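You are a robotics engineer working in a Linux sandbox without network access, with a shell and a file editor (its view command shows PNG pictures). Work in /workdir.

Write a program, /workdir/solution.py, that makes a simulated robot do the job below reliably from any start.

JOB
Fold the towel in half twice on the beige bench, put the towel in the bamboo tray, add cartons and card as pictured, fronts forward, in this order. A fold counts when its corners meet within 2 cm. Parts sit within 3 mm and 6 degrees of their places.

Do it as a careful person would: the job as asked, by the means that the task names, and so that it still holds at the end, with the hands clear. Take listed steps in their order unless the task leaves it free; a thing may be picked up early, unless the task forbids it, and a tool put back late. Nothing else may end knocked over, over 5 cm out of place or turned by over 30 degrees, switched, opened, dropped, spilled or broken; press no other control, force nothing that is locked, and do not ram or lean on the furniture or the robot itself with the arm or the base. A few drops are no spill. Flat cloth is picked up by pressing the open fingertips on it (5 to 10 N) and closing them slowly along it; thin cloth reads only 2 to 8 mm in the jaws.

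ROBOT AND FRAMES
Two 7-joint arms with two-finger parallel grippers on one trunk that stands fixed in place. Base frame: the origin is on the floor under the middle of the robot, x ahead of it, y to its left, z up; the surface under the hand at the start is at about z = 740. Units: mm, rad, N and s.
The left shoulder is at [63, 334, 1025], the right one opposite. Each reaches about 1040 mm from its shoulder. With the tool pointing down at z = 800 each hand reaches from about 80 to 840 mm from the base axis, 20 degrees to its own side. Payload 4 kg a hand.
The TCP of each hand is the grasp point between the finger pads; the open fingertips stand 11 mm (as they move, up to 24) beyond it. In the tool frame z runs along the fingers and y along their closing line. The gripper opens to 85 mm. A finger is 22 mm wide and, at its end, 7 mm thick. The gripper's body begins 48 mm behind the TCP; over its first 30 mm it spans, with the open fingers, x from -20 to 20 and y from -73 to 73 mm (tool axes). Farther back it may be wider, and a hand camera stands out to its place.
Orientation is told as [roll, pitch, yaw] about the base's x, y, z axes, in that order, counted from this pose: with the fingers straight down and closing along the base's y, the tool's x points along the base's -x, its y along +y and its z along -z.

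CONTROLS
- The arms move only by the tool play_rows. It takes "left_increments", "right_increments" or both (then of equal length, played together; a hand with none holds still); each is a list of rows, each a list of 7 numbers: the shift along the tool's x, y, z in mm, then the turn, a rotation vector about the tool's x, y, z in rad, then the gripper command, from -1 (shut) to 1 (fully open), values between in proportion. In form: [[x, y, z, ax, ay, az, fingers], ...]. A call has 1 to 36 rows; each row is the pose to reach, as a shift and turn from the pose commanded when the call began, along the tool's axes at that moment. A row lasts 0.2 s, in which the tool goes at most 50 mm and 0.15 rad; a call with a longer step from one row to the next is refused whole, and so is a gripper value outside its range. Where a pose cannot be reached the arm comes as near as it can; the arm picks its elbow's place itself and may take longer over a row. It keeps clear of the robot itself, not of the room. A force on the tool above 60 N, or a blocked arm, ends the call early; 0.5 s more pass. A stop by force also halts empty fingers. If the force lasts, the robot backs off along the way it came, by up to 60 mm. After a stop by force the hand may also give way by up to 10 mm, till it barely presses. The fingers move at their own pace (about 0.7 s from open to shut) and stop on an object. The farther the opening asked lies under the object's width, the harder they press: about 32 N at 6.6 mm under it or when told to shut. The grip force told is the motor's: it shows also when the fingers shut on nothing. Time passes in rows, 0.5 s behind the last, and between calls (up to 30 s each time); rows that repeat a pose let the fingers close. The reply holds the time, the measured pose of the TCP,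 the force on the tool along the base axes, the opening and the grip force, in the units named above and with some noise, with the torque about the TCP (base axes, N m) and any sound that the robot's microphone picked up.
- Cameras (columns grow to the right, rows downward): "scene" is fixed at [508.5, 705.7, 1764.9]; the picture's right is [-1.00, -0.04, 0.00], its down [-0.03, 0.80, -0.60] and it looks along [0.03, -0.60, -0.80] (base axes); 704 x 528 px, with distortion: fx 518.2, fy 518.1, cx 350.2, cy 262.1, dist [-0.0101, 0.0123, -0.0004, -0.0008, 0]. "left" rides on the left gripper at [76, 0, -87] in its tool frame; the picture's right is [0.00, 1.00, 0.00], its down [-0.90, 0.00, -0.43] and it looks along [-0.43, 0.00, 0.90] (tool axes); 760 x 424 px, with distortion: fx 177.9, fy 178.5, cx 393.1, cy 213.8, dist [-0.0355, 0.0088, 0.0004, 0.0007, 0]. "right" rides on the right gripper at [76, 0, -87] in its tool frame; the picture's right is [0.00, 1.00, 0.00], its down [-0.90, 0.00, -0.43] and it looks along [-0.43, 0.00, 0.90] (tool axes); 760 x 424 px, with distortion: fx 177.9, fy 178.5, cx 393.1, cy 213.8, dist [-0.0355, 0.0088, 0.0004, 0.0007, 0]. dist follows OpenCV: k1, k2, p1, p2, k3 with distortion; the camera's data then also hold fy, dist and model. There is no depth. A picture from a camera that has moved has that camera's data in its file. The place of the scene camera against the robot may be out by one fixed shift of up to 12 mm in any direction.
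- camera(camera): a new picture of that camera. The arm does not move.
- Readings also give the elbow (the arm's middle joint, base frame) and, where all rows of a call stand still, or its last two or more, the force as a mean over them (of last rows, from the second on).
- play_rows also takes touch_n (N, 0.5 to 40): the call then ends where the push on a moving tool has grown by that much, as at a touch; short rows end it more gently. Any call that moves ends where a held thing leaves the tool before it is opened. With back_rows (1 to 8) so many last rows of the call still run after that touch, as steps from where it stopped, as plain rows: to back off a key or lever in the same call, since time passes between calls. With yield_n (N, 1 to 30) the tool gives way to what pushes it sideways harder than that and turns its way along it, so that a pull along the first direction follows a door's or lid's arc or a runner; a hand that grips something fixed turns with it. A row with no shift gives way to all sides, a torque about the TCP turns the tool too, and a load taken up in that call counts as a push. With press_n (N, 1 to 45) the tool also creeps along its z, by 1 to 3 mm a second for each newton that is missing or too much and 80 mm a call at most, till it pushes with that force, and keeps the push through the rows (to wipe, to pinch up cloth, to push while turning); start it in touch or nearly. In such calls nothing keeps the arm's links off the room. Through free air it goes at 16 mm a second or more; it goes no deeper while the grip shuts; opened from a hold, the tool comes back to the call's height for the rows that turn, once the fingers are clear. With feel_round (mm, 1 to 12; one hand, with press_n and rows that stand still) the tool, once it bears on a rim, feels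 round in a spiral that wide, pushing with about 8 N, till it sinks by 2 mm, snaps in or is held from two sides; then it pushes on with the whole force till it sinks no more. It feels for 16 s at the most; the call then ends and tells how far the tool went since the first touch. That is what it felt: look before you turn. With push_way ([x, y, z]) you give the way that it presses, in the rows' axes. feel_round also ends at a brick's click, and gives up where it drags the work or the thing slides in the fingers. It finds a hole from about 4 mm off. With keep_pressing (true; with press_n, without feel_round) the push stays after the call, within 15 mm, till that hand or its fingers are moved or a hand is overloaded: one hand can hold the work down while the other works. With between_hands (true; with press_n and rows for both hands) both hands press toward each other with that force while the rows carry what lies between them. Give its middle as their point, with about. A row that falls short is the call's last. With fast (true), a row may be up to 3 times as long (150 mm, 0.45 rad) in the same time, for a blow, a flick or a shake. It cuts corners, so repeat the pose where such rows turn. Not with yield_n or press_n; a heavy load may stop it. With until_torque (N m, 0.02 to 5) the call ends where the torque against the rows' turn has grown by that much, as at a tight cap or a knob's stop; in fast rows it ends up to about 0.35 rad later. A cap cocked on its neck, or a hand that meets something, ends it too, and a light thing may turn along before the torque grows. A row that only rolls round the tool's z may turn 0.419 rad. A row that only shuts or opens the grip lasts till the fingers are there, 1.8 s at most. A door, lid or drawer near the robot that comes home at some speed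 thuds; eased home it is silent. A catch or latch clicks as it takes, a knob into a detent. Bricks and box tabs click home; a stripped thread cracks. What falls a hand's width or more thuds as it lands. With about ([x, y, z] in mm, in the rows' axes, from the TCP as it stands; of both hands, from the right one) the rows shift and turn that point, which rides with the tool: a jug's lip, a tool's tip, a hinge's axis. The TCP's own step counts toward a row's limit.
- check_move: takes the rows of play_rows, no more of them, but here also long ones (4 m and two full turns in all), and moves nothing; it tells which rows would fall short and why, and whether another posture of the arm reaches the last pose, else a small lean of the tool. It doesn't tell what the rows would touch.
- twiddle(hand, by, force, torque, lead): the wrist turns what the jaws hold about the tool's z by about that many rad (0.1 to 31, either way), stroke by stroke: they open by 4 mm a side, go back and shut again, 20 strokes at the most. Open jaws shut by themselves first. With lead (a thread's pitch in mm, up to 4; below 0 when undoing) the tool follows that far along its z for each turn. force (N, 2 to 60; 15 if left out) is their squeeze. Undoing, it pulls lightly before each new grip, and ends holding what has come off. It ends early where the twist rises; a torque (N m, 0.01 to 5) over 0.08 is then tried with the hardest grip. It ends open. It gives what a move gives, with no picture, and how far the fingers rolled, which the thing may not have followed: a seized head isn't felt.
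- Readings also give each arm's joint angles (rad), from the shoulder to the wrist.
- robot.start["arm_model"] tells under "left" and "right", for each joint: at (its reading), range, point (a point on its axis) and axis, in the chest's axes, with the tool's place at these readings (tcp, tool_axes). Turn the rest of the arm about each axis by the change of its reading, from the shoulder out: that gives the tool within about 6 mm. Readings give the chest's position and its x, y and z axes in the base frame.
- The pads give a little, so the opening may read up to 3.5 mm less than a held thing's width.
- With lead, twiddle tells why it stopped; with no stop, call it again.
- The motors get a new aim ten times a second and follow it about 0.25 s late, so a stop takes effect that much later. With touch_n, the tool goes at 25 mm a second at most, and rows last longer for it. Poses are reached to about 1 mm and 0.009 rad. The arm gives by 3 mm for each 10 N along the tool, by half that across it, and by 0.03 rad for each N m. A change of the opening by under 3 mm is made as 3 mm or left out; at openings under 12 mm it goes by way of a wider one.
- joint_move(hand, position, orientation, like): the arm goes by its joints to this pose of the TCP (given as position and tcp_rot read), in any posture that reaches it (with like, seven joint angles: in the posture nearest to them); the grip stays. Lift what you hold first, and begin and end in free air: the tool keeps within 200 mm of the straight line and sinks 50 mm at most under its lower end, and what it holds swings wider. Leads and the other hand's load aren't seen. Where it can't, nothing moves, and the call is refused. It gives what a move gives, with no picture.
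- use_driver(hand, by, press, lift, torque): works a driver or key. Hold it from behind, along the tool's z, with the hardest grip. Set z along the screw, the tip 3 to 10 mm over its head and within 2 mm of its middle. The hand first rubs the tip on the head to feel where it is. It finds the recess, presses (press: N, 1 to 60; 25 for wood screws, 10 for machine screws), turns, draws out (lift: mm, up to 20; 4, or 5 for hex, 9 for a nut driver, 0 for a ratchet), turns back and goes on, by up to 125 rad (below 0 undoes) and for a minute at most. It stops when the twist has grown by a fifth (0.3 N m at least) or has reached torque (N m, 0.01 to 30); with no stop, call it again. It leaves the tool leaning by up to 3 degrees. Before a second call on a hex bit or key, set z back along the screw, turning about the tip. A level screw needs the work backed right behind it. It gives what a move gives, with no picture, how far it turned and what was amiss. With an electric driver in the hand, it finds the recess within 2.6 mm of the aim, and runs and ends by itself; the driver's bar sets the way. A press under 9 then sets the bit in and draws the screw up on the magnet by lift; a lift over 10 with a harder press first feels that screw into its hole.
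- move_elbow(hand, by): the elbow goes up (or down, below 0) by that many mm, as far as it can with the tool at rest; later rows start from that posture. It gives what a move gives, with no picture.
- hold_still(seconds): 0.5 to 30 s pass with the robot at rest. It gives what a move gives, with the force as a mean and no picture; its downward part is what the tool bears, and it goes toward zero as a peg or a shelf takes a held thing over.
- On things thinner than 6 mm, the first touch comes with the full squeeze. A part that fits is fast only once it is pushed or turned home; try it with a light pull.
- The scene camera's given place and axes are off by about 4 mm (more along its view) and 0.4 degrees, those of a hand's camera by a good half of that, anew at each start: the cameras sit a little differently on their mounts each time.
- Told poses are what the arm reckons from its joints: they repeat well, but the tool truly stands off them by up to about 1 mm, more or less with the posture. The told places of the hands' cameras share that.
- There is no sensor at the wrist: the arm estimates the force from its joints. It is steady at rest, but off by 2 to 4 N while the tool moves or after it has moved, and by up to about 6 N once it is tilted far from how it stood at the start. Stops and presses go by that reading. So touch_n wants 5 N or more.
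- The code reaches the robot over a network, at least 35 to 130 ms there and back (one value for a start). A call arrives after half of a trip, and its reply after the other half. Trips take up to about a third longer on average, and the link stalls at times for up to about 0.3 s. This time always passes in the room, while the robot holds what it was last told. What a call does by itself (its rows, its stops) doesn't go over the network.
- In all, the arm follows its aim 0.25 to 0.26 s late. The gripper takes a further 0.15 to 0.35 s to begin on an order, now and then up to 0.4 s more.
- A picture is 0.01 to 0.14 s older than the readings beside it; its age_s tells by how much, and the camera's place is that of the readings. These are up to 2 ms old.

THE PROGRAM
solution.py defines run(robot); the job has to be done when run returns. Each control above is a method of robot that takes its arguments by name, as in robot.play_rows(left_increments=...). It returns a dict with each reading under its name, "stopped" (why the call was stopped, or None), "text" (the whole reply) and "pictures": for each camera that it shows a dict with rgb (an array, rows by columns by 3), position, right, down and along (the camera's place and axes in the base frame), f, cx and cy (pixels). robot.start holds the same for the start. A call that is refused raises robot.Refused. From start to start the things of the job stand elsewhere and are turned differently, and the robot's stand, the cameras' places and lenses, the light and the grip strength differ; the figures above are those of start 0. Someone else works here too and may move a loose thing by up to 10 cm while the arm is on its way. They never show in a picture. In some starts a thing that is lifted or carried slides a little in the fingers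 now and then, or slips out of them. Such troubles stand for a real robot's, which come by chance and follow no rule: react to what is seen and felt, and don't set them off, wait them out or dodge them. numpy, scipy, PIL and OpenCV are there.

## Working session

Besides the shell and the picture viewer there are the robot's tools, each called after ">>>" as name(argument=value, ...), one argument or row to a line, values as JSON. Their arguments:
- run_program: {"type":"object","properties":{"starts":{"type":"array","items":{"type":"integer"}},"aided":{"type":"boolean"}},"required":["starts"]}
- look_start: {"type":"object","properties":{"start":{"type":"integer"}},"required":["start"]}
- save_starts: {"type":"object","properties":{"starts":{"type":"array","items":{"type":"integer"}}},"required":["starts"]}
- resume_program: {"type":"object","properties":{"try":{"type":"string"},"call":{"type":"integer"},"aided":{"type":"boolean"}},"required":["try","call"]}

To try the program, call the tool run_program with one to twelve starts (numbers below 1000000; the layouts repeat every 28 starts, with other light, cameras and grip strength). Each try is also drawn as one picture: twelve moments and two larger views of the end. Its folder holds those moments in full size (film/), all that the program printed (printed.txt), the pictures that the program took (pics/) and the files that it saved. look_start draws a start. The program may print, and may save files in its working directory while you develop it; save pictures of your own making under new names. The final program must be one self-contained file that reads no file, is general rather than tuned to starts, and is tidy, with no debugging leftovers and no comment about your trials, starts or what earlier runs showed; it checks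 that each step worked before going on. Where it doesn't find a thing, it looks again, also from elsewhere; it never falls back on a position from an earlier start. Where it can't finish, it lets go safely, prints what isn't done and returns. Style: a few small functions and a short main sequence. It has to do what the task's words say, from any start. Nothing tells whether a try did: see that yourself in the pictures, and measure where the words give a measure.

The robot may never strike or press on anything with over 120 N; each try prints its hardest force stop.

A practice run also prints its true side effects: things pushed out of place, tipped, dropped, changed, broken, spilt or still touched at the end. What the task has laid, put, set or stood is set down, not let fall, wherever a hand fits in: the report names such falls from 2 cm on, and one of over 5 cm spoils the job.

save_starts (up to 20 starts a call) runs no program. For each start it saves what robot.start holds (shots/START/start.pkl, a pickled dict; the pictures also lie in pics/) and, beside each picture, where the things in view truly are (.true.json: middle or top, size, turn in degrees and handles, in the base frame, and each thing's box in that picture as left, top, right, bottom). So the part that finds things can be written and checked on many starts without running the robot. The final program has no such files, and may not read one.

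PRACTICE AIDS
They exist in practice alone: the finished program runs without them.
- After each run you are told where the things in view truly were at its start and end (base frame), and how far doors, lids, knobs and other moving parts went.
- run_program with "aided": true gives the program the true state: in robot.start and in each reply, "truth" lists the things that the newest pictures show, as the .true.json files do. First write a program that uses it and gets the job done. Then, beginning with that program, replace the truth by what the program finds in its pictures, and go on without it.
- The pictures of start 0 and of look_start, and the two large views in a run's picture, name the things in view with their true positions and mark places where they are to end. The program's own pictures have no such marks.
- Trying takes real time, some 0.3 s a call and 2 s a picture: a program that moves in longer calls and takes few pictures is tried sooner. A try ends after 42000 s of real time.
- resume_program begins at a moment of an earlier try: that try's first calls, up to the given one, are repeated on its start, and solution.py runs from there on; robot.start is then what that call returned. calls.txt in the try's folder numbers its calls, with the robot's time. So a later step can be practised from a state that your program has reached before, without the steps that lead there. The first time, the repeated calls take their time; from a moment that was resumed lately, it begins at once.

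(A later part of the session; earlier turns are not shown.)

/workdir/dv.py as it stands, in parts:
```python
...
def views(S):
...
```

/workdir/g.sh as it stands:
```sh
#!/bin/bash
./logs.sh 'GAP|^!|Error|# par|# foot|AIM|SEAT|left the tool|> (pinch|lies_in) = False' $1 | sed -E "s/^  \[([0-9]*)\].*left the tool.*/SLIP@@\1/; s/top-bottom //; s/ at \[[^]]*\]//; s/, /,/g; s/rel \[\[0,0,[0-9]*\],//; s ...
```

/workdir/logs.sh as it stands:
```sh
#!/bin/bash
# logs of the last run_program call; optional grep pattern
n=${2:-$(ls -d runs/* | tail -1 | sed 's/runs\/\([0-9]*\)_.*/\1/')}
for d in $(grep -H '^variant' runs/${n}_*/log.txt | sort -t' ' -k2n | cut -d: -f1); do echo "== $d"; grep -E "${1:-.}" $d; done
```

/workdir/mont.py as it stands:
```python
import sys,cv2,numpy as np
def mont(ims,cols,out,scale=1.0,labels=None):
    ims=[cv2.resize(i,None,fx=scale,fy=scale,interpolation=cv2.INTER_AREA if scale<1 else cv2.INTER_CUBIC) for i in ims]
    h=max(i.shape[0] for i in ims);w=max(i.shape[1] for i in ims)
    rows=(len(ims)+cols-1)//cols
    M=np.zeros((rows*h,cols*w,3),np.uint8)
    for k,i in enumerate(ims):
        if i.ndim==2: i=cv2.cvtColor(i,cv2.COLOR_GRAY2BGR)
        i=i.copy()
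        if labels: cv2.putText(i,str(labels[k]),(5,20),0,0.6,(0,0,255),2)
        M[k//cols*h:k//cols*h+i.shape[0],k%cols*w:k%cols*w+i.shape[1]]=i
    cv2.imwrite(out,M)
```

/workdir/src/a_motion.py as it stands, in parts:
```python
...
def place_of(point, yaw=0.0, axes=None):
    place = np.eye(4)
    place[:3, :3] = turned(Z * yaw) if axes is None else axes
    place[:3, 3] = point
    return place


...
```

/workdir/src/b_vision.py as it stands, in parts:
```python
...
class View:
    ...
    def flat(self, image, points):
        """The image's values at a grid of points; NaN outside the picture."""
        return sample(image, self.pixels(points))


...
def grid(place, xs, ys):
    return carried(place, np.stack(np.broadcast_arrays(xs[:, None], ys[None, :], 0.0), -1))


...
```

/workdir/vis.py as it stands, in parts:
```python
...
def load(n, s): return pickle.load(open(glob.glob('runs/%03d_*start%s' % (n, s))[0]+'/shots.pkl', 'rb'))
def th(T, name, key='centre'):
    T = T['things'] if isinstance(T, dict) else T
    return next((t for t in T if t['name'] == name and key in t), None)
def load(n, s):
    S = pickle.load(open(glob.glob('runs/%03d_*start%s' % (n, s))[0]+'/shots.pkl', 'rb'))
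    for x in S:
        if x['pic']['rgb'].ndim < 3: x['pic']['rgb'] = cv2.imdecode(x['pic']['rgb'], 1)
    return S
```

>>> run_program(
  starts=[562,566,568,580,581,582,583,584,585,586,587,588],
  aided=true,
)

```text
start 562: the program ran to its end; ended at 259 s after 143 calls; force stops 0; side effects: none; picture: runs/041_start562/film.png
truly, at the start (base frame, mm): towel middle [651.0, 139.0, 743.0], its own corners [[453.0, 239.0, 745.0], [549.0, -59.0, 743.0], [851.0, 40.0, 743.0], [753.0, 337.0, 743.0]], 100% lying open; beige bench top [815.0, -30.0, 740.0], turned -90.0 degrees; bamboo tray top [573.0, -252.0, 745.0], turned -90.0 degrees; price card middle [493.0, -417.0, 776.0], turned -179.0 degrees; small cream carton middle [596.0, -431.0, 785.0], turned 150.0 degrees; large wash carton middle [499.0, -487.0, 807.0], turned -133.0 degrees; price card rest middle [493.0, -418.0, 751.0], turned -179.0 degrees; bamboo tray middle [594.0, -252.0, 755.0], turned -90.0 degrees; header card middle [815.0, -689.0, 841.0], turned 0.0 degrees
truly, at the end (base frame, mm): towel middle [572.0, -248.0, 759.0], its own corners [[644.0, -173.0, 748.0], [646.0, -181.0, 767.0], [647.0, -172.0, 759.0], [650.0, -173.0, 753.0]], 25% lying open; beige bench top [815.0, -30.0, 740.0], turned -90.0 degrees; price card middle [455.0, -251.0, 777.0], turned -90.0 degrees; small cream carton middle [709.0, -209.0, 791.0], turned -90.0 degrees; large wash carton middle [710.0, -301.0, 813.0], turned -90.0 degrees; price card rest middle [493.0, -418.0, 751.0], turned -178.0 degrees

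start 566: the program ran to its end; ended at 230 s after 141 calls; force stops 0; side effects: none; picture: runs/041_start566/film.png
truly, at the start (base frame, mm): towel middle [623.0, 165.0, 743.0], its own corners [[454.0, 309.0, 745.0], [478.0, -4.0, 743.0], [795.0, 23.0, 743.0], [768.0, 335.0, 743.0]], 100% lying open; beige bench top [765.0, 20.0, 740.0], turned -90.0 degrees; bamboo tray top [523.0, -202.0, 745.0], turned -90.0 degrees; price card middle [552.0, -389.0, 776.0], turned 165.0 degrees; small cream carton middle [698.0, -366.0, 785.0], turned -73.0 degrees; large wash carton middle [422.0, -434.0, 807.0], turned -178.0 degrees; price card rest middle [552.0, -389.0, 751.0], turned 165.0 degrees; bamboo tray middle [544.0, -202.0, 755.0], turned -90.0 degrees; header card middle [765.0, -639.0, 841.0], turned 0.0 degrees
truly, at the end (base frame, mm): towel middle [522.0, -201.0, 758.0], its own corners [[591.0, -123.0, 748.0], [596.0, -134.0, 767.0], [592.0, -119.0, 759.0], [596.0, -119.0, 753.0]], 25% lying open; beige bench top [765.0, 20.0, 740.0], turned -90.0 degrees; bamboo tray top [523.0, -202.0, 745.0], turned -90.0 degrees; price card middle [404.0, -203.0, 777.0], turned -90.0 degrees; small cream carton middle [660.0, -158.0, 791.0], turned -90.0 degrees; large wash carton middle [661.0, -250.0, 813.0], turned -90.0 degrees; price card rest middle [552.0, -389.0, 751.0], turned 166.0 degrees

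start 568: the program ran to its end; ended at 214 s after 125 calls; force stops 0; side effects: none; picture: runs/041_start568/film.png
truly, at the start (base frame, mm): towel middle [609.0, 125.0, 743.0], its own corners [[422.0, 245.0, 745.0], [487.0, -62.0, 743.0], [798.0, 7.0, 743.0], [731.0, 312.0, 743.0]], 100% lying open; beige bench top [765.0, -30.0, 740.0], turned -90.0 degrees; bamboo tray top [523.0, -252.0, 745.0], turned -90.0 degrees; price card middle [487.0, -408.0, 776.0], turned 180.0 degrees; small cream carton middle [753.0, -345.0, 785.0], turned -110.0 degrees; large wash carton middle [617.0, -409.0, 807.0], turned -164.0 degrees; bamboo tray middle [544.0, -252.0, 755.0], turned -90.0 degrees
truly, at the end (base frame, mm): towel middle [521.0, -250.0, 758.0], its own corners [[593.0, -174.0, 748.0], [595.0, -183.0, 766.0], [596.0, -171.0, 759.0], [599.0, -172.0, 753.0]], 25% lying open; beige bench top [765.0, -30.0, 740.0], turned -90.0 degrees; bamboo tray top [523.0, -252.0, 745.0], turned -90.0 degrees; price card middle [405.0, -251.0, 777.0], turned -90.0 degrees; small cream carton middle [659.0, -209.0, 791.0], turned -90.0 degrees; large wash carton middle [660.0, -300.0, 813.0], turned -90.0 degrees; price card rest middle [487.0, -408.0, 751.0], turned -179.0 degrees

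start 580: the program ran to its end; ended at 212 s after 127 calls; force stops 0; side effects: none; picture: runs/041_start580/film.png
truly, at the start (base frame, mm): towel middle [562.0, 146.0, 743.0], its own corners [[411.0, 309.0, 745.0], [398.0, -5.0, 743.0], [716.0, -15.0, 743.0], [726.0, 297.0, 743.0]], 100% lying open; beige bench top [765.0, 20.0, 740.0], turned -90.0 degrees; bamboo tray top [523.0, -202.0, 745.0], turned -90.0 degrees; price card middle [511.0, -384.0, 776.0], turned 176.0 degrees; small cream carton middle [737.0, -341.0, 785.0], turned -87.0 degrees; large wash carton middle [633.0, -369.0, 807.0], turned 56.0 degrees; bamboo tray middle [544.0, -202.0, 755.0], turned -90.0 degrees
truly, at the end (base frame, mm): towel middle [524.0, -200.0, 761.0], its own corners [[593.0, -130.0, 748.0], [600.0, -137.0, 766.0], [598.0, -124.0, 759.0], [600.0, -125.0, 753.0]], 22% lying open; beige bench top [765.0, 20.0, 740.0], turned -90.0 degrees; price card middle [404.0, -202.0, 777.0], turned -90.0 degrees; small cream carton middle [660.0, -158.0, 791.0], turned -90.0 degrees; large wash carton middle [660.0, -250.0, 813.0], turned -90.0 degrees; price card rest middle [511.0, -384.0, 751.0], turned 176.0 degrees

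start 581: the program ran to its end; ended at 233 s after 141 calls; force stops 0; side effects: none; picture: runs/041_start581/film.png
truly, at the start (base frame, mm): towel middle [448.0, 75.0, 743.0], its own corners [[290.0, 231.0, 745.0], [291.0, -83.0, 743.0], [609.0, -80.0, 743.0], [606.0, 233.0, 743.0]], 100% lying open; beige bench top [665.0, -30.0, 740.0], turned -90.0 degrees; bamboo tray top [423.0, -252.0, 745.0], turned -90.0 degrees; price card middle [313.0, -409.0, 776.0], turned -176.0 degrees; small cream carton middle [763.0, -422.0, 785.0], turned 20.0 degrees; large wash carton middle [449.0, -456.0, 807.0], turned 78.0 degrees; header card middle [665.0, -689.0, 841.0], turned 0.0 degrees; price card rest middle [313.0, -409.0, 751.0], turned -176.0 degrees; bamboo tray middle [444.0, -252.0, 755.0], turned -90.0 degrees; card rest middle [665.0, -710.0, 755.0], turned 0.0 degrees; new bud box middle [580.0, -835.0, 778.0], turned -86.0 degrees
truly, at the end (base frame, mm): towel middle [424.0, -254.0, 758.0], its own corners [[495.0, -176.0, 748.0], [501.0, -189.0, 766.0], [491.0, -172.0, 759.0], [497.0, -173.0, 754.0]], 26% lying open; beige bench top [665.0, -30.0, 740.0], turned -90.0 degrees; bamboo tray top [423.0, -252.0, 745.0], turned -90.0 degrees; price card middle [306.0, -254.0, 777.0], turned -90.0 degrees; small cream carton middle [560.0, -209.0, 791.0], turned -90.0 degrees; large wash carton middle [561.0, -301.0, 813.0], turned -90.0 degrees; price card rest middle [313.0, -408.0, 751.0], turned -175.0 degrees; header card middle [665.0, -689.0, 841.0], turned 0.0 degrees; bamboo tray middle [443.0, -252.0, 755.0], turned -90.0 degrees

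start 582: the program ran to its end; ended at 223 s after 135 calls; force stops 0; side effects: none; picture: runs/041_start582/film.png
truly, at the start (base frame, mm): towel middle [567.0, 288.0, 743.0], its own corners [[367.0, 386.0, 745.0], [468.0, 89.0, 743.0], [768.0, 192.0, 743.0], [666.0, 488.0, 743.0]], 100% lying open; beige bench top [715.0, 120.0, 740.0], turned -90.0 degrees; bamboo tray top [473.0, -102.0, 745.0], turned -90.0 degrees; price card middle [448.0, -254.0, 776.0], turned 164.0 degrees; small cream carton middle [695.0, -156.0, 785.0], turned 4.0 degrees; large wash carton middle [575.0, -275.0, 807.0], turned 112.0 degrees; price card rest middle [448.0, -255.0, 751.0], turned 164.0 degrees; bamboo tray middle [494.0, -102.0, 755.0], turned -90.0 degrees; header card middle [715.0, -539.0, 841.0], turned 0.0 degrees
truly, at the end (base frame, mm): towel middle [472.0, -100.0, 761.0], its own corners [[542.0, -29.0, 748.0], [549.0, -40.0, 767.0], [542.0, -25.0, 760.0], [549.0, -27.0, 753.0]], 22% lying open; beige bench top [715.0, 120.0, 740.0], turned -90.0 degrees; bamboo tray top [473.0, -102.0, 745.0], turned -90.0 degrees; price card middle [355.0, -102.0, 777.0], turned -90.0 degrees; small cream carton middle [610.0, -58.0, 791.0], turned -90.0 degrees; large wash carton middle [611.0, -151.0, 813.0], turned -90.0 degrees; new bud box middle [630.0, -685.0, 778.0], turned -86.0 degrees; price card rest middle [448.0, -254.0, 751.0], turned 165.0 degrees; header card middle [715.0, -539.0, 841.0], turned 0.0 degrees; lane divider middle [715.0, -580.0, 798.0], turned 0.0 degrees

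start 583: the program ran to its end; ended at 241 s after 141 calls; force stops 0; side effects: none; picture: runs/041_start583/film.png
truly, at the start (base frame, mm): towel middle [612.0, 263.0, 743.0], its own corners [[449.0, 414.0, 745.0], [460.0, 101.0, 743.0], [777.0, 113.0, 743.0], [765.0, 426.0, 743.0]], 100% lying open; beige bench top [765.0, 120.0, 740.0], turned -90.0 degrees; bamboo tray top [523.0, -102.0, 745.0], turned -90.0 degrees; price card middle [431.0, -292.0, 776.0], turned 169.0 degrees; small cream carton middle [548.0, -267.0, 785.0], turned -158.0 degrees; large wash carton middle [704.0, -269.0, 807.0], turned 51.0 degrees; price card rest middle [431.0, -292.0, 751.0], turned 169.0 degrees; bamboo tray middle [544.0, -102.0, 755.0], turned -90.0 degrees
truly, at the end (base frame, mm): towel middle [521.0, -104.0, 758.0], its own corners [[590.0, -26.0, 748.0], [593.0, -38.0, 767.0], [591.0, -23.0, 759.0], [596.0, -25.0, 753.0]], 26% lying open; beige bench top [765.0, 120.0, 740.0], turned -90.0 degrees; bamboo tray top [523.0, -102.0, 745.0], turned -90.0 degrees; price card middle [406.0, -102.0, 777.0], turned -90.0 degrees; small cream carton middle [659.0, -58.0, 791.0], turned -90.0 degrees; large wash carton middle [660.0, -150.0, 813.0], turned -90.0 degrees; price card rest middle [431.0, -292.0, 751.0], turned 170.0 degrees; new bud box middle [680.0, -685.0, 778.0], turned -86.0 degrees

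start 584: the program ran to its end; ended at 221 s after 124 calls; force stops 0; side effects: none; picture: runs/041_start584/film.png
truly, at the start (base frame, mm): towel middle [568.0, 138.0, 743.0], its own corners [[395.0, 278.0, 745.0], [427.0, -35.0, 743.0], [743.0, 0.0, 743.0], [709.0, 311.0, 743.0]], 100% lying open; beige bench top [765.0, 20.0, 740.0], turned -90.0 degrees; bamboo tray top [523.0, -202.0, 745.0], turned -90.0 degrees; price card middle [418.0, -363.0, 776.0], turned 161.0 degrees; small cream carton middle [650.0, -415.0, 785.0], turned 19.0 degrees; large wash carton middle [539.0, -364.0, 807.0], turned 37.0 degrees; bamboo tray middle [544.0, -202.0, 755.0], turned -90.0 degrees; new bud box middle [680.0, -785.0, 778.0], turned -86.0 degrees
truly, at the end (base frame, mm): towel middle [524.0, -200.0, 758.0], its own corners [[596.0, -125.0, 748.0], [600.0, -135.0, 767.0], [598.0, -121.0, 759.0], [603.0, -123.0, 753.0]], 25% lying open; beige bench top [765.0, 20.0, 740.0], turned -90.0 degrees; bamboo tray top [523.0, -202.0, 745.0], turned -90.0 degrees; price card middle [404.0, -201.0, 777.0], turned -90.0 degrees; small cream carton middle [660.0, -158.0, 791.0], turned -90.0 degrees; large wash carton middle [660.0, -250.0, 813.0], turned -90.0 degrees; price card rest middle [419.0, -362.0, 751.0], turned 162.0 degrees

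start 585: the program ran to its end; ended at 203 s after 129 calls; force stops 0; side effects: none; picture: runs/041_start585/film.png
truly, at the start (base frame, mm): towel middle [501.0, 245.0, 743.0], its own corners [[319.0, 372.0, 745.0], [373.0, 63.0, 743.0], [685.0, 119.0, 743.0], [630.0, 427.0, 743.0]], 100% lying open; beige bench top [715.0, 120.0, 740.0], turned -90.0 degrees; bamboo tray top [473.0, -102.0, 745.0], turned -90.0 degrees; price card middle [409.0, -291.0, 776.0], turned -179.0 degrees; small cream carton middle [705.0, -202.0, 785.0], turned -178.0 degrees; large wash carton middle [557.0, -271.0, 807.0], turned -87.0 degrees; new bud box middle [630.0, -685.0, 778.0], turned -86.0 degrees; bamboo tray middle [494.0, -102.0, 755.0], turned -90.0 degrees; header card middle [715.0, -539.0, 841.0], turned 0.0 degrees; new bud box middle [718.0, -685.0, 778.0], turned 93.0 degrees; lane divider middle [715.0, -580.0, 798.0], turned 0.0 degrees; card rest middle [715.0, -560.0, 755.0], turned 0.0 degrees; leaflet middle [911.0, 20.0, 873.0], turned -107.0 degrees
truly, at the end (base frame, mm): towel middle [472.0, -101.0, 758.0], its own corners [[544.0, -23.0, 748.0], [542.0, -32.0, 767.0], [544.0, -20.0, 759.0], [546.0, -22.0, 753.0]], 25% lying open; beige bench top [715.0, 120.0, 740.0], turned -90.0 degrees; bamboo tray top [473.0, -102.0, 745.0], turned -90.0 degrees; price card middle [356.0, -101.0, 777.0], turned -90.0 degrees; small cream carton middle [609.0, -58.0, 791.0], turned -90.0 degrees; large wash carton middle [610.0, -151.0, 813.0], turned -90.0 degrees; price card rest middle [409.0, -291.0, 751.0], turned -178.0 degrees; new bud box middle [630.0, -685.0, 778.0], turned -86.0 degrees; header card middle [715.0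, -539.0, 841.0], turned 0.0 degrees; lane divider middle [715.0, -580.0, 798.0], turned 0.0 degrees

start 586: the program ran to its end; ended at 218 s after 123 calls; force stops 0; side effects: none; picture: runs/041_start586/film.png
truly, at the start (base frame, mm): towel middle [561.0, 129.0, 743.0], its own corners [[389.0, 270.0, 745.0], [419.0, -43.0, 743.0], [735.0, -10.0, 743.0], [703.0, 301.0, 743.0]], 100% lying open; beige bench top [765.0, -30.0, 740.0], turned -90.0 degrees; bamboo tray top [523.0, -252.0, 745.0], turned -90.0 degrees; price card middle [415.0, -432.0, 776.0], turned -175.0 degrees; small cream carton middle [741.0, -414.0, 785.0], turned -52.0 degrees; large wash carton middle [558.0, -434.0, 807.0], turned -28.0 degrees; price card rest middle [415.0, -432.0, 751.0], turned -175.0 degrees; bamboo tray middle [544.0, -252.0, 755.0], turned -90.0 degrees; header card middle [765.0, -689.0, 841.0], turned 0.0 degrees; lane divider middle [765.0, -730.0, 798.0], turned 0.0 degrees; card rest middle [765.0, -710.0, 755.0], turned 0.0 degrees
truly, at the end (base frame, mm): towel middle [523.0, -244.0, 758.0], its own corners [[598.0, -172.0, 748.0], [599.0, -178.0, 767.0], [600.0, -167.0, 759.0], [604.0, -171.0, 753.0]], 25% lying open; beige bench top [765.0, -30.0, 740.0], turned -90.0 degrees; price card middle [404.0, -251.0, 777.0], turned -90.0 degrees; small cream carton middle [660.0, -208.0, 791.0], turned -90.0 degrees; large wash carton middle [660.0, -301.0, 813.0], turned -90.0 degrees; price card rest middle [415.0, -431.0, 751.0], turned -174.0 degrees

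start 587: the program ran to its end; ended at 243 s after 154 calls; force stops 0; side effects: none; picture: runs/041_start587/film.png
truly, at the start (base frame, mm): towel middle [457.0, 261.0, 743.0], its own corners [[270.0, 380.0, 745.0], [336.0, 74.0, 743.0], [646.0, 143.0, 743.0], [578.0, 449.0, 743.0]], 100% lying open; beige bench top [665.0, 120.0, 740.0], turned -90.0 degrees; bamboo tray top [423.0, -102.0, 745.0], turned -90.0 degrees; price card middle [391.0, -263.0, 776.0], turned -167.0 degrees; small cream carton middle [638.0, -285.0, 785.0], turned 172.0 degrees; large wash carton middle [556.0, -251.0, 807.0], turned -78.0 degrees; price card rest middle [391.0, -263.0, 751.0], turned -167.0 degrees; bamboo tray middle [444.0, -102.0, 755.0], turned -90.0 degrees; header card middle [665.0, -539.0, 841.0], turned 0.0 degrees; card rest middle [665.0, -560.0, 755.0], turned 0.0 degrees
truly, at the end (base frame, mm): towel middle [418.0, -100.0, 760.0], its own corners [[482.0, -22.0, 748.0], [482.0, -23.0, 769.0], [478.0, -13.0, 759.0], [486.0, -20.0, 754.0]], 23% lying open; beige bench top [665.0, 120.0, 740.0], turned -90.0 degrees; bamboo tray top [423.0, -102.0, 745.0], turned -90.0 degrees; price card middle [305.0, -101.0, 777.0], turned -90.0 degrees; small cream carton middle [558.0, -59.0, 791.0], turned -90.0 degrees; large wash carton middle [559.0, -152.0, 813.0], turned -90.0 degrees; new bud box middle [580.0, -685.0, 778.0], turned -86.0 degrees; header card middle [665.0, -539.0, 841.0], turned 0.0 degrees; price card rest middle [391.0, -261.0, 751.0], turned -165.0 degrees; lane divider middle [665.0, -580.0, 798.0], turned 0.0 degrees; card rest middle [665.0, -560.0, 755.0], turned 0.0 degrees; new bud box middle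 [668.0, -685.0, 778.0], turned 93.0 degrees

start 588: the program ran to its end; ended at 207 s after 126 calls; force stops 0; side effects: none; picture: runs/041_start588/film.png
truly, at the start (base frame, mm): towel middle [617.0, 112.0, 743.0], its own corners [[423.0, 222.0, 745.0], [506.0, -81.0, 743.0], [812.0, 5.0, 743.0], [728.0, 306.0, 743.0]], 100% lying open; beige bench top [815.0, -30.0, 740.0], turned -90.0 degrees; bamboo tray top [573.0, -252.0, 745.0], turned -90.0 degrees; price card middle [474.0, -442.0, 776.0], turned 169.0 degrees; small cream carton middle [756.0, -421.0, 785.0], turned 124.0 degrees; large wash carton middle [592.0, -397.0, 807.0], turned -86.0 degrees; price card rest middle [474.0, -442.0, 751.0], turned 169.0 degrees; bamboo tray middle [594.0, -252.0, 755.0], turned -90.0 degrees
truly, at the end (base frame, mm): towel middle [569.0, -253.0, 758.0], its own corners [[640.0, -175.0, 748.0], [644.0, -188.0, 767.0], [637.0, -170.0, 760.0], [647.0, -174.0, 753.0]], 26% lying open; beige bench top [815.0, -30.0, 740.0], turned -90.0 degrees; bamboo tray top [573.0, -252.0, 745.0], turned -90.0 degrees; price card middle [455.0, -251.0, 777.0], turned -90.0 degrees; small cream carton middle [710.0, -208.0, 791.0], turned -90.0 degrees; large wash carton middle [710.0, -301.0, 813.0], turned -90.0 degrees; price card rest middle [474.0, -442.0, 751.0], turned 169.0 degrees
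```

```bash
cd /workdir && ./g.sh 041; ./logs.sh '^!|put_back|left the tool|survey' 041 | cut -c1-160
```

```text
586 1 [6,8,7] [6,7,5] fold2 12 [2,2,25],[-2,12,15],[6,8,8] tray 11 [1,-6,27],[2,5,19],[6,1,13] b[1,3,46] tilt 1 OK[0,1,0] p[0,3,44] tilt 1 OK[0,2,1] y[1,1,46] OK[-1,1,1] tilt 2 
583 1 [10,7,7] [6,7,5] fold2 20 [1,-7,21],[-4,12,15],[6,6,8] tray 15 [3,-12,27],[1,3,19],[6,1,13] b[0,2,46] tilt 1 OK[0,1,0] p[-1,2,45] OK[-1,2,1] y[-1,2,48] y[-1,4,48] yaw -91 y[0,0,47] yaw -91 tilt 1 OK[1,0,1] tilt 3 
562 1 [6,10,7] [4,8,5] fold2 12 [0,5,24],[-4,11,14],[5,9,8] tray 9 [2,-8,27],[3,1,19],[6,0,13] b[1,2,46] tilt 1 OK[0,1,0] SLIP_178 ! carry stopped in row 5 (right hand): the held thing left the tool; the commanded pose is now the measured one SEAT pink False [-115,-224,-5] yaw 149 p[-1,2,45] tilt 1 OK[-1,1,1] y[0,0,42] OK[0,1,1] 
568 1 [5,8,7] [6,7,4] fold2 12 [4,-3,20],[2,9,14],[7,8,7] tray 12 [2,-9,26],[3,3,19],[6,2,13] b[0,2,46] tilt 1 OK[0,2,0] p[-1,2,46] tilt 1 OK[-1,1,1] y[1,0,45] OK[0,1,1] 
584 1 [7,7,7] [6,7,5] fold2 15 [3,-6,23],[-1,8,15],[6,7,8] tray 14 [4,-10,27],[2,4,19],[7,2,13] b[0,1,46] tilt 1 OK[0,2,0] p[0,2,45] tilt 1 OK[-1,2,1] y[1,1,46] OK[-1,1,1] tilt 2 
580 1 [4,8,7] [4,7,5] fold2 14 [5,-3,21],[-2,9,14],[5,8,8] tray 13 [6,-7,26],[4,6,19],[7,5,13] b[0,2,46] tilt 1 OK[-1,2,0] p[0,2,46] tilt 1 OK[0,2,1] y[0,0,46] OK[-1,0,1] tilt 3 
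587 1 [6,9,7] [7,8,4] fold2 18 [6,10,24],[-1,18,14],[7,8,7] tray 11 [-1,-1,29],[-5,9,19],[3,2,14] SLIP_126 ! carry stopped in row 5 (right hand): the held thing left the tool; the commanded pose is now the measured one SEAT blue False [-2,-99,-6] yaw -77 b[0,2,46] tilt 1 OK[1,0,0] p[0,1,47] tilt 1 OK[0,1,1] y[0,2,45] y[0,4,45] yaw -89 y[0,0,45] OK[1,1,1] 
566 1 [4,5,7] [6,7,5] fold2 15 [4,-8,22],[-1,6,14],[6,6,8] tray 15 [5,-11,27],[2,4,19],[5,4,13] b[1,2,46] tilt 1 OK[1,2,0] SLIP_153 ! carry stopped in row 5 (right hand): the held thing left the tool; the commanded pose is now the measured one SEAT pink False [41,-201,-5] yaw -71 p[0,2,45] tilt 1 OK[0,2,1] y[0,-1,34] tilt 1 OK[-1,-1,1] tilt 3 
582 1 [6,7,7] [6,8,4] fold2 19 [4,-6,22],[-5,11,15],[7,8,7] tray 16 [6,-11,27],[0,4,20],[7,2,13] b[0,3,46] OK[0,1,0] p[-1,2,46] tilt 1 OK[0,2,1] y[0,0,46] OK[0,0,1] 
588 1 [8,5,7] [8,4,4] fold2 21 [3,-9,21],[-6,10,15],[8,4,7] tray 19 [4,-13,27],[-3,5,20],[7,1,13] b[0,2,46] tilt 1 OK[0,1,0] p[0,3,44] tilt 1 OK[0,2,1] y[0,1,47] OK[1,1,1] 
585 1 [5,7,7] [2,8,5] fold2 11 [0,-2,24],[-3,9,14],[2,8,8] tray 11 [-1,-9,27],[0,2,19],[3,1,13] b[0,1,46] tilt 1 OK[0,1,0] p[-1,2,47] tilt 1 OK[-1,2,1] y[-1,0,45] OK[1,1,1] 
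581 1 [4,7,7] [3,7,5] fold2 22 [6,-11,21],[-5,8,15],[4,6,8] tray 19 [6,-14,26],[-3,3,19],[2,2,14] b[1,2,46] OK[0,1,0] p[-1,1,46] tilt 1 OK[0,1,1] y[0,1,44] y[0,3,44] y[0,-2,44] tilt 1 OK[2,-2,1] tilt 1 
== runs/041_start586/log.txt
== runs/041_start583/log.txt
== runs/041_start562/log.txt
  [178] r [597,-431,877,-210,0,0] e=[0.4,0.1,0.3,-0.1,-0.1,-0.4] F=[-0.1,-0.1,0.7] w=36.0 ff=0.0 q7=-0.1 q3=0.5 [] stopped in row 5 (right hand): the held thing
! carry stopped in row 5 (right hand): the held thing left the tool; the commanded pose is now the measured one
# survey [np.float64(1.0), np.float64(1.0), np.float64(1.0), np.float64(1.0)]
> survey pink = None
== runs/041_start568/log.txt
== runs/041_start584/log.txt
== runs/041_start580/log.txt
== runs/041_start587/log.txt
  [126] r [556,-252,920,-77,0,0] e=[-0.3,0.0,-0.6,0.0,0.0,0.0] F=[-1.0,0.9,-0.6] w=38.9 ff=0.0 q7=1.4 q3=-0.5 [] stopped in row 5 (right hand): the held thing l
! carry stopped in row 5 (right hand): the held thing left the tool; the commanded pose is now the measured one
# survey [np.float64(0.82), np.float64(0.54), np.float64(0.82), np.float64(0.54)]
> survey blue = None
== runs/041_start566/log.txt
  [153] r [700,-367,877,-73,0,0] e=[1.1,0.0,0.7,0.0,-0.1,-0.1] F=[1.2,0.0,0.3] w=35.9 ff=0.1 q7=2.0 q3=0.1 [] stopped in row 5 (right hand): the held thing left
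! carry stopped in row 5 (right hand): the held thing left the tool; the commanded pose is now the measured one
# survey [np.float64(0.83), np.float64(0.85), np.float64(0.83), np.float64(0.82)]
> survey pink = None
== runs/041_start582/log.txt
== runs/041_start588/log.txt
== runs/041_start585/log.txt
== runs/041_start581/log.txt
```

```bash
cd /workdir && cat dev/tw.py tw.py; diff src/d_towel.py dev/d_towel_v6.py | cut -c1-220; for n in $(seq 15 33); do f=$(ls -d runs/$(printf %03d $n)_* 2>/dev/null | wc -l); echo -n "$n:$f "; done; echo; for n in 28 29 30 31 32; do echo "--- $n"; python3 tw.py 0$n 2>/dev/null | cut -c1-190; done
```

```text
def trun(robot, variants):
    V = variant(12); log('variant', V); a = Arms(robot)
    P.update(a=29, W=40, F=18, lean=8, k=1, end=-44, off=-79, path=[(125, 72), (85, 30), (16, 21)]); P.update(variants[V % len(variants)]); log('# par', V % len(variants))
    try:
        a.move('left', PARKED['left'])
        tray = find_tray(a)[0]
        tray = stow_towel(a, fold_towel(a, tray), tray)
        log('MID', (np.array(TRUTH['towel']['centre']) - tray[:3, 3]).round())
    except Trouble as t: print('NOT DONE', t); log('! NOT DONE', t)
    except Exception: log('! CRASH', traceback.format_exc())
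    finally: save()
standard()
import sys,glob,re,numpy as np,ast
rows={}
for n in sys.argv[1:]:
  for f in sorted(glob.glob('runs/%s_*/log.txt'%n)):
    L=open(f).read().split('\n'); g=lambda p:[l for l in L if l.startswith(p)]
    k=(n,g('# par')[0][6:] if g('# par') else '')
    rel=lambda l:np.array(ast.literal_eval(l.split('rel ')[1].split(' top')[0]))[1:]
    if not g('GAP fold2'): print(f,g('!')[:1]); continue
    A=rel(g('GAP fold2')[0]); B=rel(g('GAP tray')[-1]) if g('GAP tray') else A*0
    r1=g('GAP1')[-1].split('right ')[1].split(' left')[0].replace(' ','')
    rows.setdefault(k,[]).append((f.split('start')[1].split('/')[0],r1,A,B,g('GAP fold2')[0].split()[2],(g('GAP tray') or ['. . -'])[-1].split()[2],len(g('> pinch = False')),(g('MID') or [''])[0][4:],g('!')[:1] or (g('GAP laid') and 'laid '+','.join(map(str,(rel(g('GAP laid')[-1])-A)[:,1])))))
j=lambda v:','.join(map(str,v))
for k in sorted(rows):
    print('variant',k)
    for s,r1,A,B,g1,g2,nf,mid,err in rows[k]:
        print(' %4s %-10s y %-10s x %-9s z%d | dy %-10s dx %-10s | %s %s %s %s %s'%(s,r1,j(A[:,1]),j(A[:,0]),A[0,2],j((B-A)[:,1]),j((B-A)[:,0]),g1,g2,'F'*nf,mid.replace('.',''),err or ''))
    A=np.array([r[2] for r in rows[k]]);D=np.array([r[3]-r[2] for r in rows[k]])
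    for nm,E in(('fold',A),('move',D)): print('   ',nm,'y',E[:,:,1].mean(0).round(1),'sd',E[:,:,1].std(0).round(1),'x',E[:,:,0].mean(0).round(1),'sd',E[:,:,0].std(0).round(1))
179c179
<         return touching('left', corner, np.array([-83, along, height]), 180, (lean, 0), opening)
---
>         return touching('left', corner, np.array([P['off'], along, height]), 180, (lean, 0), opening)
185c185
<     start, first, end = 9 - cloth.size[1], 26 - cloth.size[1], -42
---
>     start, end = P['a'] - P['W'] / 2 - cloth.size[1], P['end']; first = start + 17 * P['k']
187,188c187,188
<     arms.travel('left', on_strip(start, 110, 8, 40))
<     if not pinch(arms, {'left': on_strip(start, 15, 8, 40)}, 18, 2, corner[:3, 1]):
---
>     arms.travel('left', on_strip(start, 110, P['lean'], P['W']))
>     if not pinch(arms, {'left': on_strip(start, 15, P['lean'], P['W'])}, P['F'], 2, corner[:3, 1] * P['k']):
191c191
<     corner = far_left_corner(arms.view('left'), corner)
---
>     corner = far_left_corner(arms.view('left'), corner @ place_of(-Y * 18 * (1 - P['k'])))
227c227,228
<         arms.move('right', *[near_crease(tray, *step) for step in ((125, 72), (85, 30), (16, 21))], step=15)
---
>         arms.move('right', *[near_crease(tray, *step) for step in P['path']], step=15)
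>         arms.picture('left'); corners_now('laid')
15:12 16:12 17:12 18:12 19:12 20:12 21:1 22:12 23:12 24:12 25:12 26:12 27:12 28:12 29:12 30:12 31:12 32:9 33:12 
--- 28
variant ('028', '')
    0 [4,9,7]    y 1,11,8     x 12,3,5    z23 | dy -1,-11,-8  dx -12,-3,-5  | 13 -   
    1 [8,8,7]    y -8,5,7     x 4,4,6     z21 | dy 8,-5,-7    dx -4,-4,-6   | 15 -   
   10 [12,10,6]  y -3,8,10    x 0,2,5     z22 | dy 3,-8,-10   dx 0,-2,-5    | 14 -   
   11 [6,8,7]    y 4,13,6     x 1,-3,6    z26 | dy -4,-13,-6  dx -1,3,-6    | 13 -   
    2 [6,10,7]   y 7,11,7     x 1,3,5     z25 | dy -7,-11,-7  dx -1,-3,-5   | 11 -   
    3 [6,7,7]    y 6,15,8     x 0,-4,7    z26 | dy -6,-15,-8  dx 0,4,-7     | 16 -   
    4 [8,9,7]    y 4,8,8      x 1,3,6     z25 | dy -4,-8,-8   dx -1,-3,-6   | 10 -   
    5 [5,7,7]    y 4,14,7     x 7,1,6     z24 | dy -4,-14,-7  dx -7,-1,-6   | 14 -   
    6 [4,9,7]    y 10,14,8    x 0,-1,6    z26 | dy -10,-14,-8 dx 0,1,-6     | 14 -   
    7 [6,8,7]    y -10,11,7   x 3,-9,7    z22 | dy 10,-11,-7  dx -3,9,-7    | 24 -   
    8 [10,7,7]   y -8,5,5     x -5,-1,5   z22 | dy 8,-5,-5    dx 5,1,-5     | 16 -   
    9 [3,6,7]    y 3,13,6     x 0,-3,9    z24 | dy -3,-13,-6  dx 0,3,-9     | 14 -   
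    fold y [ 0.8 10.7  7.2] sd [6.3 3.3 1.2] x [ 2.  -0.4  6.1] sd [4.1 3.7 1.1]
    move y [ -0.8 -10.7  -7.2] sd [6.3 3.3 1.2] x [-2.   0.4 -6.1] sd [4.1 3.7 1.1]
--- 29
runs/029_start14/log.txt ['! fold_towel the towel was not pinched up']
runs/029_start18/log.txt ['! CRASH Traceback (most recent call last):']
variant ('029', '0')
   12 [6,6,7]    y -1,11,6    x 1,1,8     z26 | dy -1,2,3     dx -3,-3,-4   | 12 15  [-2  7 20] 
   13 [9,7,7]    y -9,5,5     x 10,8,13   z22 | dy 3,3,1      dx -5,-4,-5   | 14 14  [-2 11 17] 
   15 [6,8,7]    y -6,11,7    x 3,-4,6    z24 | dy 0,2,2      dx -2,1,-2    | 18 19  [-4  6 18] 
   16 [7,7,7]    y 5,12,7     x 0,1,8     z24 | dy 3,4,4      dx -7,-6,-5   | 12 17  [-1  9 18] 
   17 [7,9,7]    y 9,14,9     x -4,-5,4   z25 | dy 11,11,10   dx -3,0,-2    | 15 25  [ 3  7 19] 
   19 [4,9,7]    y 6,13,9     x -4,-4,4   z23 | dy -3,2,2     dx -2,3,0     | 14 15  [-0  5 18] 
   20 [9,9,7]    y -6,7,7     x 0,3,4     z27 | dy 2,4,3      dx 0,-2,-4    | 14 15  [-2  9 18] 
   21 [6,7,7]    y -1,10,6    x 7,1,7     z25 | dy -5,-4,-5   dx -5,0,-1    | 13 12  [ 3 10 18] 
   22 [3,10,7]   y 6,12,8     x 1,-1,4    z26 | dy 8,10,9     dx -8,-4,-4   | 12 23  [ 2  8 19] 
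   23 [4,7,7]    y 3,13,7     x 5,-1,5    z27 | dy 2,4,3      dx -9,-1,-2   | 13 17  [ 1  9 19] 
    fold y [ 0.6 10.8  7.1] sd [5.8 2.7 1.2] x [ 1.9 -0.1  6.3] sd [4.3 3.7 2.7]
    move y [2.  3.8 3.2] sd [4.5 4.  3.9] x [-4.4 -1.6 -2.9] sd [2.8 2.6 1.6]
--- 30
variant ('030', '0')
   14 [3,8,7]    y -12,-4,7   x 8,7,5     z24 | dy -9,-5,-3   dx -3,1,-4    | 19 25  [ 0  7 18] laid -8,-5,-3
   18 [12,8,6]   y -10,8,8    x 2,5,6     z28 | dy -2,-4,-4   dx -6,-6,-2   | 18 18  [ 5 -4 19] laid -3,-4,-4
   24 [4,7,7]    y -3,9,7     x 10,6,4    z33 | dy -11,-8,-7  dx -1,3,0     | 13 17  [ 3  1 18] laid -9,-7,-6
   25 [4,8,7]    y 3,11,8     x 3,4,5     z27 | dy -7,-5,-3   dx 2,4,1      | 12 10  [ 0  4 21] laid -7,-4,-2
   26 [4,9,7]    y -13,8,7    x 2,-1,4    z33 | dy -6,-7,-7   dx -1,-3,-3   | 21 21  [-0 -3 20] laid -7,-7,-6
   27 [6,8,7]    y -10,5,8    x 8,7,6     z28 | dy -1,-1,-4   dx 3,2,0      | 18 16  [-2  0 18] laid 0,0,-3
   29 [4,8,7]    y -17,7,7    x 7,4,6     z36 | dy -3,-7,-6   dx -6,-6,-3   | 24 21  [-2 -1 20] laid -5,-8,-7
   31 [5,7,7]    y -15,5,6    x 6,5,7     z32 | dy 0,0,-2     dx -3,-4,-3   | 21 20  [ 1 -1 19] laid 0,0,-2
   32 [10,7,7]   y -19,8,7    x 7,6,6     z32 | dy -4,-6,-6   dx -8,-8,-4   | 27 25  [ 2  1 18] laid -5,-6,-6
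   35 [5,6,7]    y -3,10,7    x 4,2,6     z30 | dy -12,-9,-8  dx 3,4,1      | 13 17  [ 2  3 19] laid -11,-9,-7
   36 [6,11,7]   y 0,12,10    x 2,1,3     z28 | dy -2,-2,-3   dx 2,4,4      | 12 12  [-1 -0 21] laid -1,-1,-2
   38 [5,7,7]    y -16,8,5    x 1,3,6     z23 | dy -6,-6,-4   dx -7,-6,-3   | 24 25  [ 4 -4 19] laid -6,-6,-4
    fold y [-9.6  7.2  7.2] sd [6.9 3.9 1.2] x [5.  4.1 5.3] sd [2.9 2.4 1.1]
    move y [-5.2 -5.  -4.8] sd [3.8 2.7 1.9] x [-2.1 -1.2 -1.3] sd [3.9 4.5 2.4]
--- 31
variant ('031', '0')
   40 [3,9,7]    y 8,16,7     x 0,-5,6    z23 | dy -4,-2,-1   dx 4,5,1      | 17 14  [-0  1 19] laid -2,-1,0
   41 [5,7,7]    y 0,13,7     x 1,-7,4    z22 | dy -5,-5,-2   dx -3,3,-2    | 15 13  [-2  1 18] laid -5,-6,-2
   43 [4,9,7]    y 7,16,8     x -2,-9,3   z23 | dy -9,-9,-6   dx -4,4,1     | 18 11  [-2  2 20] laid -9,-10,-7
   44 [7,8,7]    y -5,8,7     x 3,1,6     z21 | dy -3,-5,-5   dx -1,3,1     | 13 11  [ 2  0 18] laid -2,-5,-4
   45 [7,6,7]    y -3,11,8    x 5,-2,8    z22 | dy -6,-6,-4   dx -1,3,-1    | 16 14  [ 0  2 19] laid -7,-7,-5
   47 [6,7,7]    y 9,17,6     x -2,-8,4   z23 | dy -13,-11,-6 dx -4,0,-2    | 19 12  [ 0  7 18] laid -12,-12,-6
   48 [6,7,7]    y -15,11,8   x 5,-10,5   z21 | dy -3,-6,-5   dx 4,7,1      | 30 26  [-2  0 18] laid -2,-6,-5
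   51 [10,6,6]   y -11,8,8    x 1,-1,7    z21 | dy -3,-6,-7   dx 1,5,3      | 20 17  [-1  0 16] laid -2,-6,-7
   52 [7,8,7]    y 9,16,7     x -4,-6,10  z23 | dy -3,-7,-4   dx -1,5,0     | 18 15  [ 1 -0 19] laid -3,-7,-4
   56 [5,7,7]    y -4,10,8    x 6,-2,6    z21 | dy -2,-3,-5   dx -3,4,1     | 16 13  [ 0  3 20] laid -1,-3,-4
   57 [4,6,7]    y -4,9,7     x 1,0,7     z21 | dy -7,-7,-7   dx 0,3,1      | 13 13  [-0  4 18] laid -6,-7,-7
   58 [6,9,7]    y 1,13,9     x -2,-8,6   z22 | dy -16,-14,-12 dx 3,8,3      | 15 15  [-1  3 18] laid -16,-15,-12
    fold y [-0.7 12.3  7.5] sd [7.5 3.2 0.8] x [ 1.  -4.8  6. ] sd [3.1 3.6 1.8]
    move y [-6.2 -6.8 -5.3] sd [4.2 3.2 2.7] x [-0.4  4.2  0.6] sd [2.8 2.  1.6]
--- 32
variant ('032', '')
   59 [4,8,7]    y -6,0,7     x 5,5,5     z25 | dy 6,0,-7     dx -5,-5,-5   | 13 -   
   60 [7,8,7]    y 2,13,7     x 3,-1,6    z26 | dy -2,-13,-7  dx -3,1,-6    | 13 -   
   61 [7,6,7]    y -11,5,6    x 3,4,6     z25 | dy 11,-5,-6   dx -3,-4,-6   | 17 -   
   62 [7,7,7]    y -12,3,6    x 5,6,5     z21 | dy 12,-3,-6   dx -5,-6,-5   | 18 -   
   63 [4,6,7]    y -8,6,7     x 5,4,6     z23 | dy 8,-6,-7    dx -5,-4,-6   | 15 -   
   64 [5,8,7]    y -11,4,7    x 12,9,7    z21 | dy 11,-4,-7   dx -12,-9,-7  | 19 -   
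   65 [5,8,7]    y -1,9,7     x 1,1,5     z25 | dy 1,-9,-7    dx -1,-1,-5   | 10 -   
   66 [6,8,7]    y -16,8,7    x 4,-3,5    z21 | dy 16,-8,-7   dx -4,3,-5    | 25 -   
   67 [4,9,7]    y -1,11,7    x 0,-7,4    z27 | dy 1,-11,-7   dx 0,7,-4     | 14 -   
    fold y [-7.1  6.6  6.8] sd [5.7 3.9 0.4] x [4.2 2.  5.4] sd [3.2 4.7 0.8]
    move y [ 7.1 -6.6 -6.8] sd [5.7 3.9 0.4] x [-4.2 -2.  -5.4] sd [3.2 4.7 0.8]
```

```bash
cd /workdir && cat > t_x.py <<'E'
from dv import *
rows=[]
for s in (581,588,583,587,562):
    S=load(41,s); views(S)
    ks=[k for k,x in enumerate(S) if 'find_towel' in x['tag']]; x=S[ks[-1]]; t=th(x['truth'],'towel'); O=np.array(t['own_corners'],float)
    v=x['v']; pts=grid(place_of([O[0,0],O[0,1],758]),np.arange(25,-185,-1.0),np.arange(35,-175,-1.0))
    im=np.nan_to_num(v.flat(v.rgb,pts))[...,::-1].clip(0,255).astype('u1')
    k=[k for k,x in enumerate(S) if 'fold_again' in x['tag']][-1]
    im2=cv2.resize(S[k]['pic']['rgb'][200:424,281:505,::-1],(210,210))
    rows.append(np.vstack([cv2.convertScaleAbs(im,alpha=1.3),cv2.convertScaleAbs(im2,alpha=1.3)]))
cv2.imwrite('v/a.png',cv2.resize(np.hstack(rows),None,fx=1.4,fy=1.4,interpolation=cv2.INTER_CUBIC))
E
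python3 t_x.py; grep -A22 'GAP1' runs/041_start581/log.txt | cut -c1-150
```

```text
GAP1 top-bottom right [4, 7, 7] left [3, 7, 5] at [513, 331, 743] top 756.0
> far_left_corner = <516.4,337.6,740.0|1.3>
  [49] l [435,19,870,180,8,0] e=[-0.2,0.1,-0.2,0.1,0.2,0.0] F=[0.2,0.0,0.1] w=40.3 ff=0.0 q7=-0.5 q3=0.6 []  
  [50] l [436,19,775,180,8,0] e=[0.8,0.2,-0.1,0.1,0.2,0.0] F=[1.4,0.7,-0.6] w=40.3 ff=0.0 q7=-0.5 q3=0.5 []  
  [52] l [435,16,764,180,8,0] e=[-0.8,-2.9,-11.2,-0.1,-0.4,-0.1] F=[-2.4,-0.3,15.7] w=42.1 ff=3.8 q7=-0.4 q3=0.5 ['press_n', 'push_way']  
  [54] l [437,31,768,180,8,0] e=[2.4,-2.5,3.6,-0.2,-0.2,0.1] F=[-0.2,-6.6,17.5] w=6.5 ff=27.6 q7=-0.4 q3=0.5 ['press_n', 'push_way']  
  [56] l [435,36,779,180,8,1] e=[-2.5,4.9,-10.6,0.0,0.4,0.5] F=[2.0,0.0,-2.7] w=4.7 ff=21.8 q7=-0.4 q3=0.5 []  
> pinch = True
  [59] l [433,173,905,180,-16,0] e=[-1.5,-0.3,-0.0,-0.0,-0.3,-0.3] F=[1.7,-1.7,-1.1] w=4.0 ff=36.1 q7=0.2 q3=0.4 []  
  pic 7 left view:fold_again
> far_left_corner = <518.2,329.4,740.0|0.6>
  [63] l [436,298,790,181,-25,0] e=[-0.1,1.2,0.5,0.1,0.0,0.1] F=[2.1,1.3,2.5] w=4.0 ff=35.8 q7=1.0 q3=0.3 []  
  [66] l [435,350,909,181,-25,-1] e=[0.0,-0.5,0.8,-0.0,0.3,-0.3] F=[1.6,0.5,-0.5] w=29.9 ff=0.1 q7=0.8 q3=0.4 []  
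  [67] r [340,-540,1020,-90,0,0] e=[-0.2,-0.3,-0.1,-0.1,0.0,0.1] F=[0.2,0.0,1.4] w=85.3 ff=0.1 q7=2.2 q3=-0.1 []  
  [71] l [442,326,900,90,-22,0] e=[0.1,-0.3,0.3,0.1,-0.1,0.2] F=[1.0,1.8,-1.0] w=85.3 ff=0.0 q7=2.2 q3=0.1 []  
  pic 8 left view:find_towel
> find_towel = <441.0,245.0,740.0|0.0>[163.0,169.0]
GAP fold2 22 rel [[0, 0, 3], [6, -11, 21], [-5, 8, 15], [4, 6, 8]] top 776.0
> fold_towel = <441.0,245.0,740.0|0.0>[163.0,169.0]
  [72] l [406,420,960,90,-40,0] e=[0.2,-0.1,-0.4,0.0,0.3,-0.4] F=[1.6,0.6,-0.7] w=85.3 ff=0.0 q7=2.5 q3=0.1 []  
  [77] r [438,208,854,-180,0,0] e=[-3.2,0.0,-2.4,0.4,-0.3,-0.0] F=[0.5,0.4,1.4] w=61.9 ff=0.1 q7=-0.8 q3=0.4 []  
  [78] r [442,208,786,-180,0,0] e=[1.1,0.2,0.9,-0.1,-0.1,-0.2] F=[-0.4,0.8,1.7] w=61.9 ff=0.1 q7=-0.8 q3=0.4 []  
  [80] r [442,210,768,-180,0,0] e=[-0.4,2.3,-17.6,0.1,0.5,-0.2] F=[-1.7,-0.3,10.2] w=63.4 ff=2.6 q7=-0.8 q3=0.4 ['press_n', 'push_way']  
```

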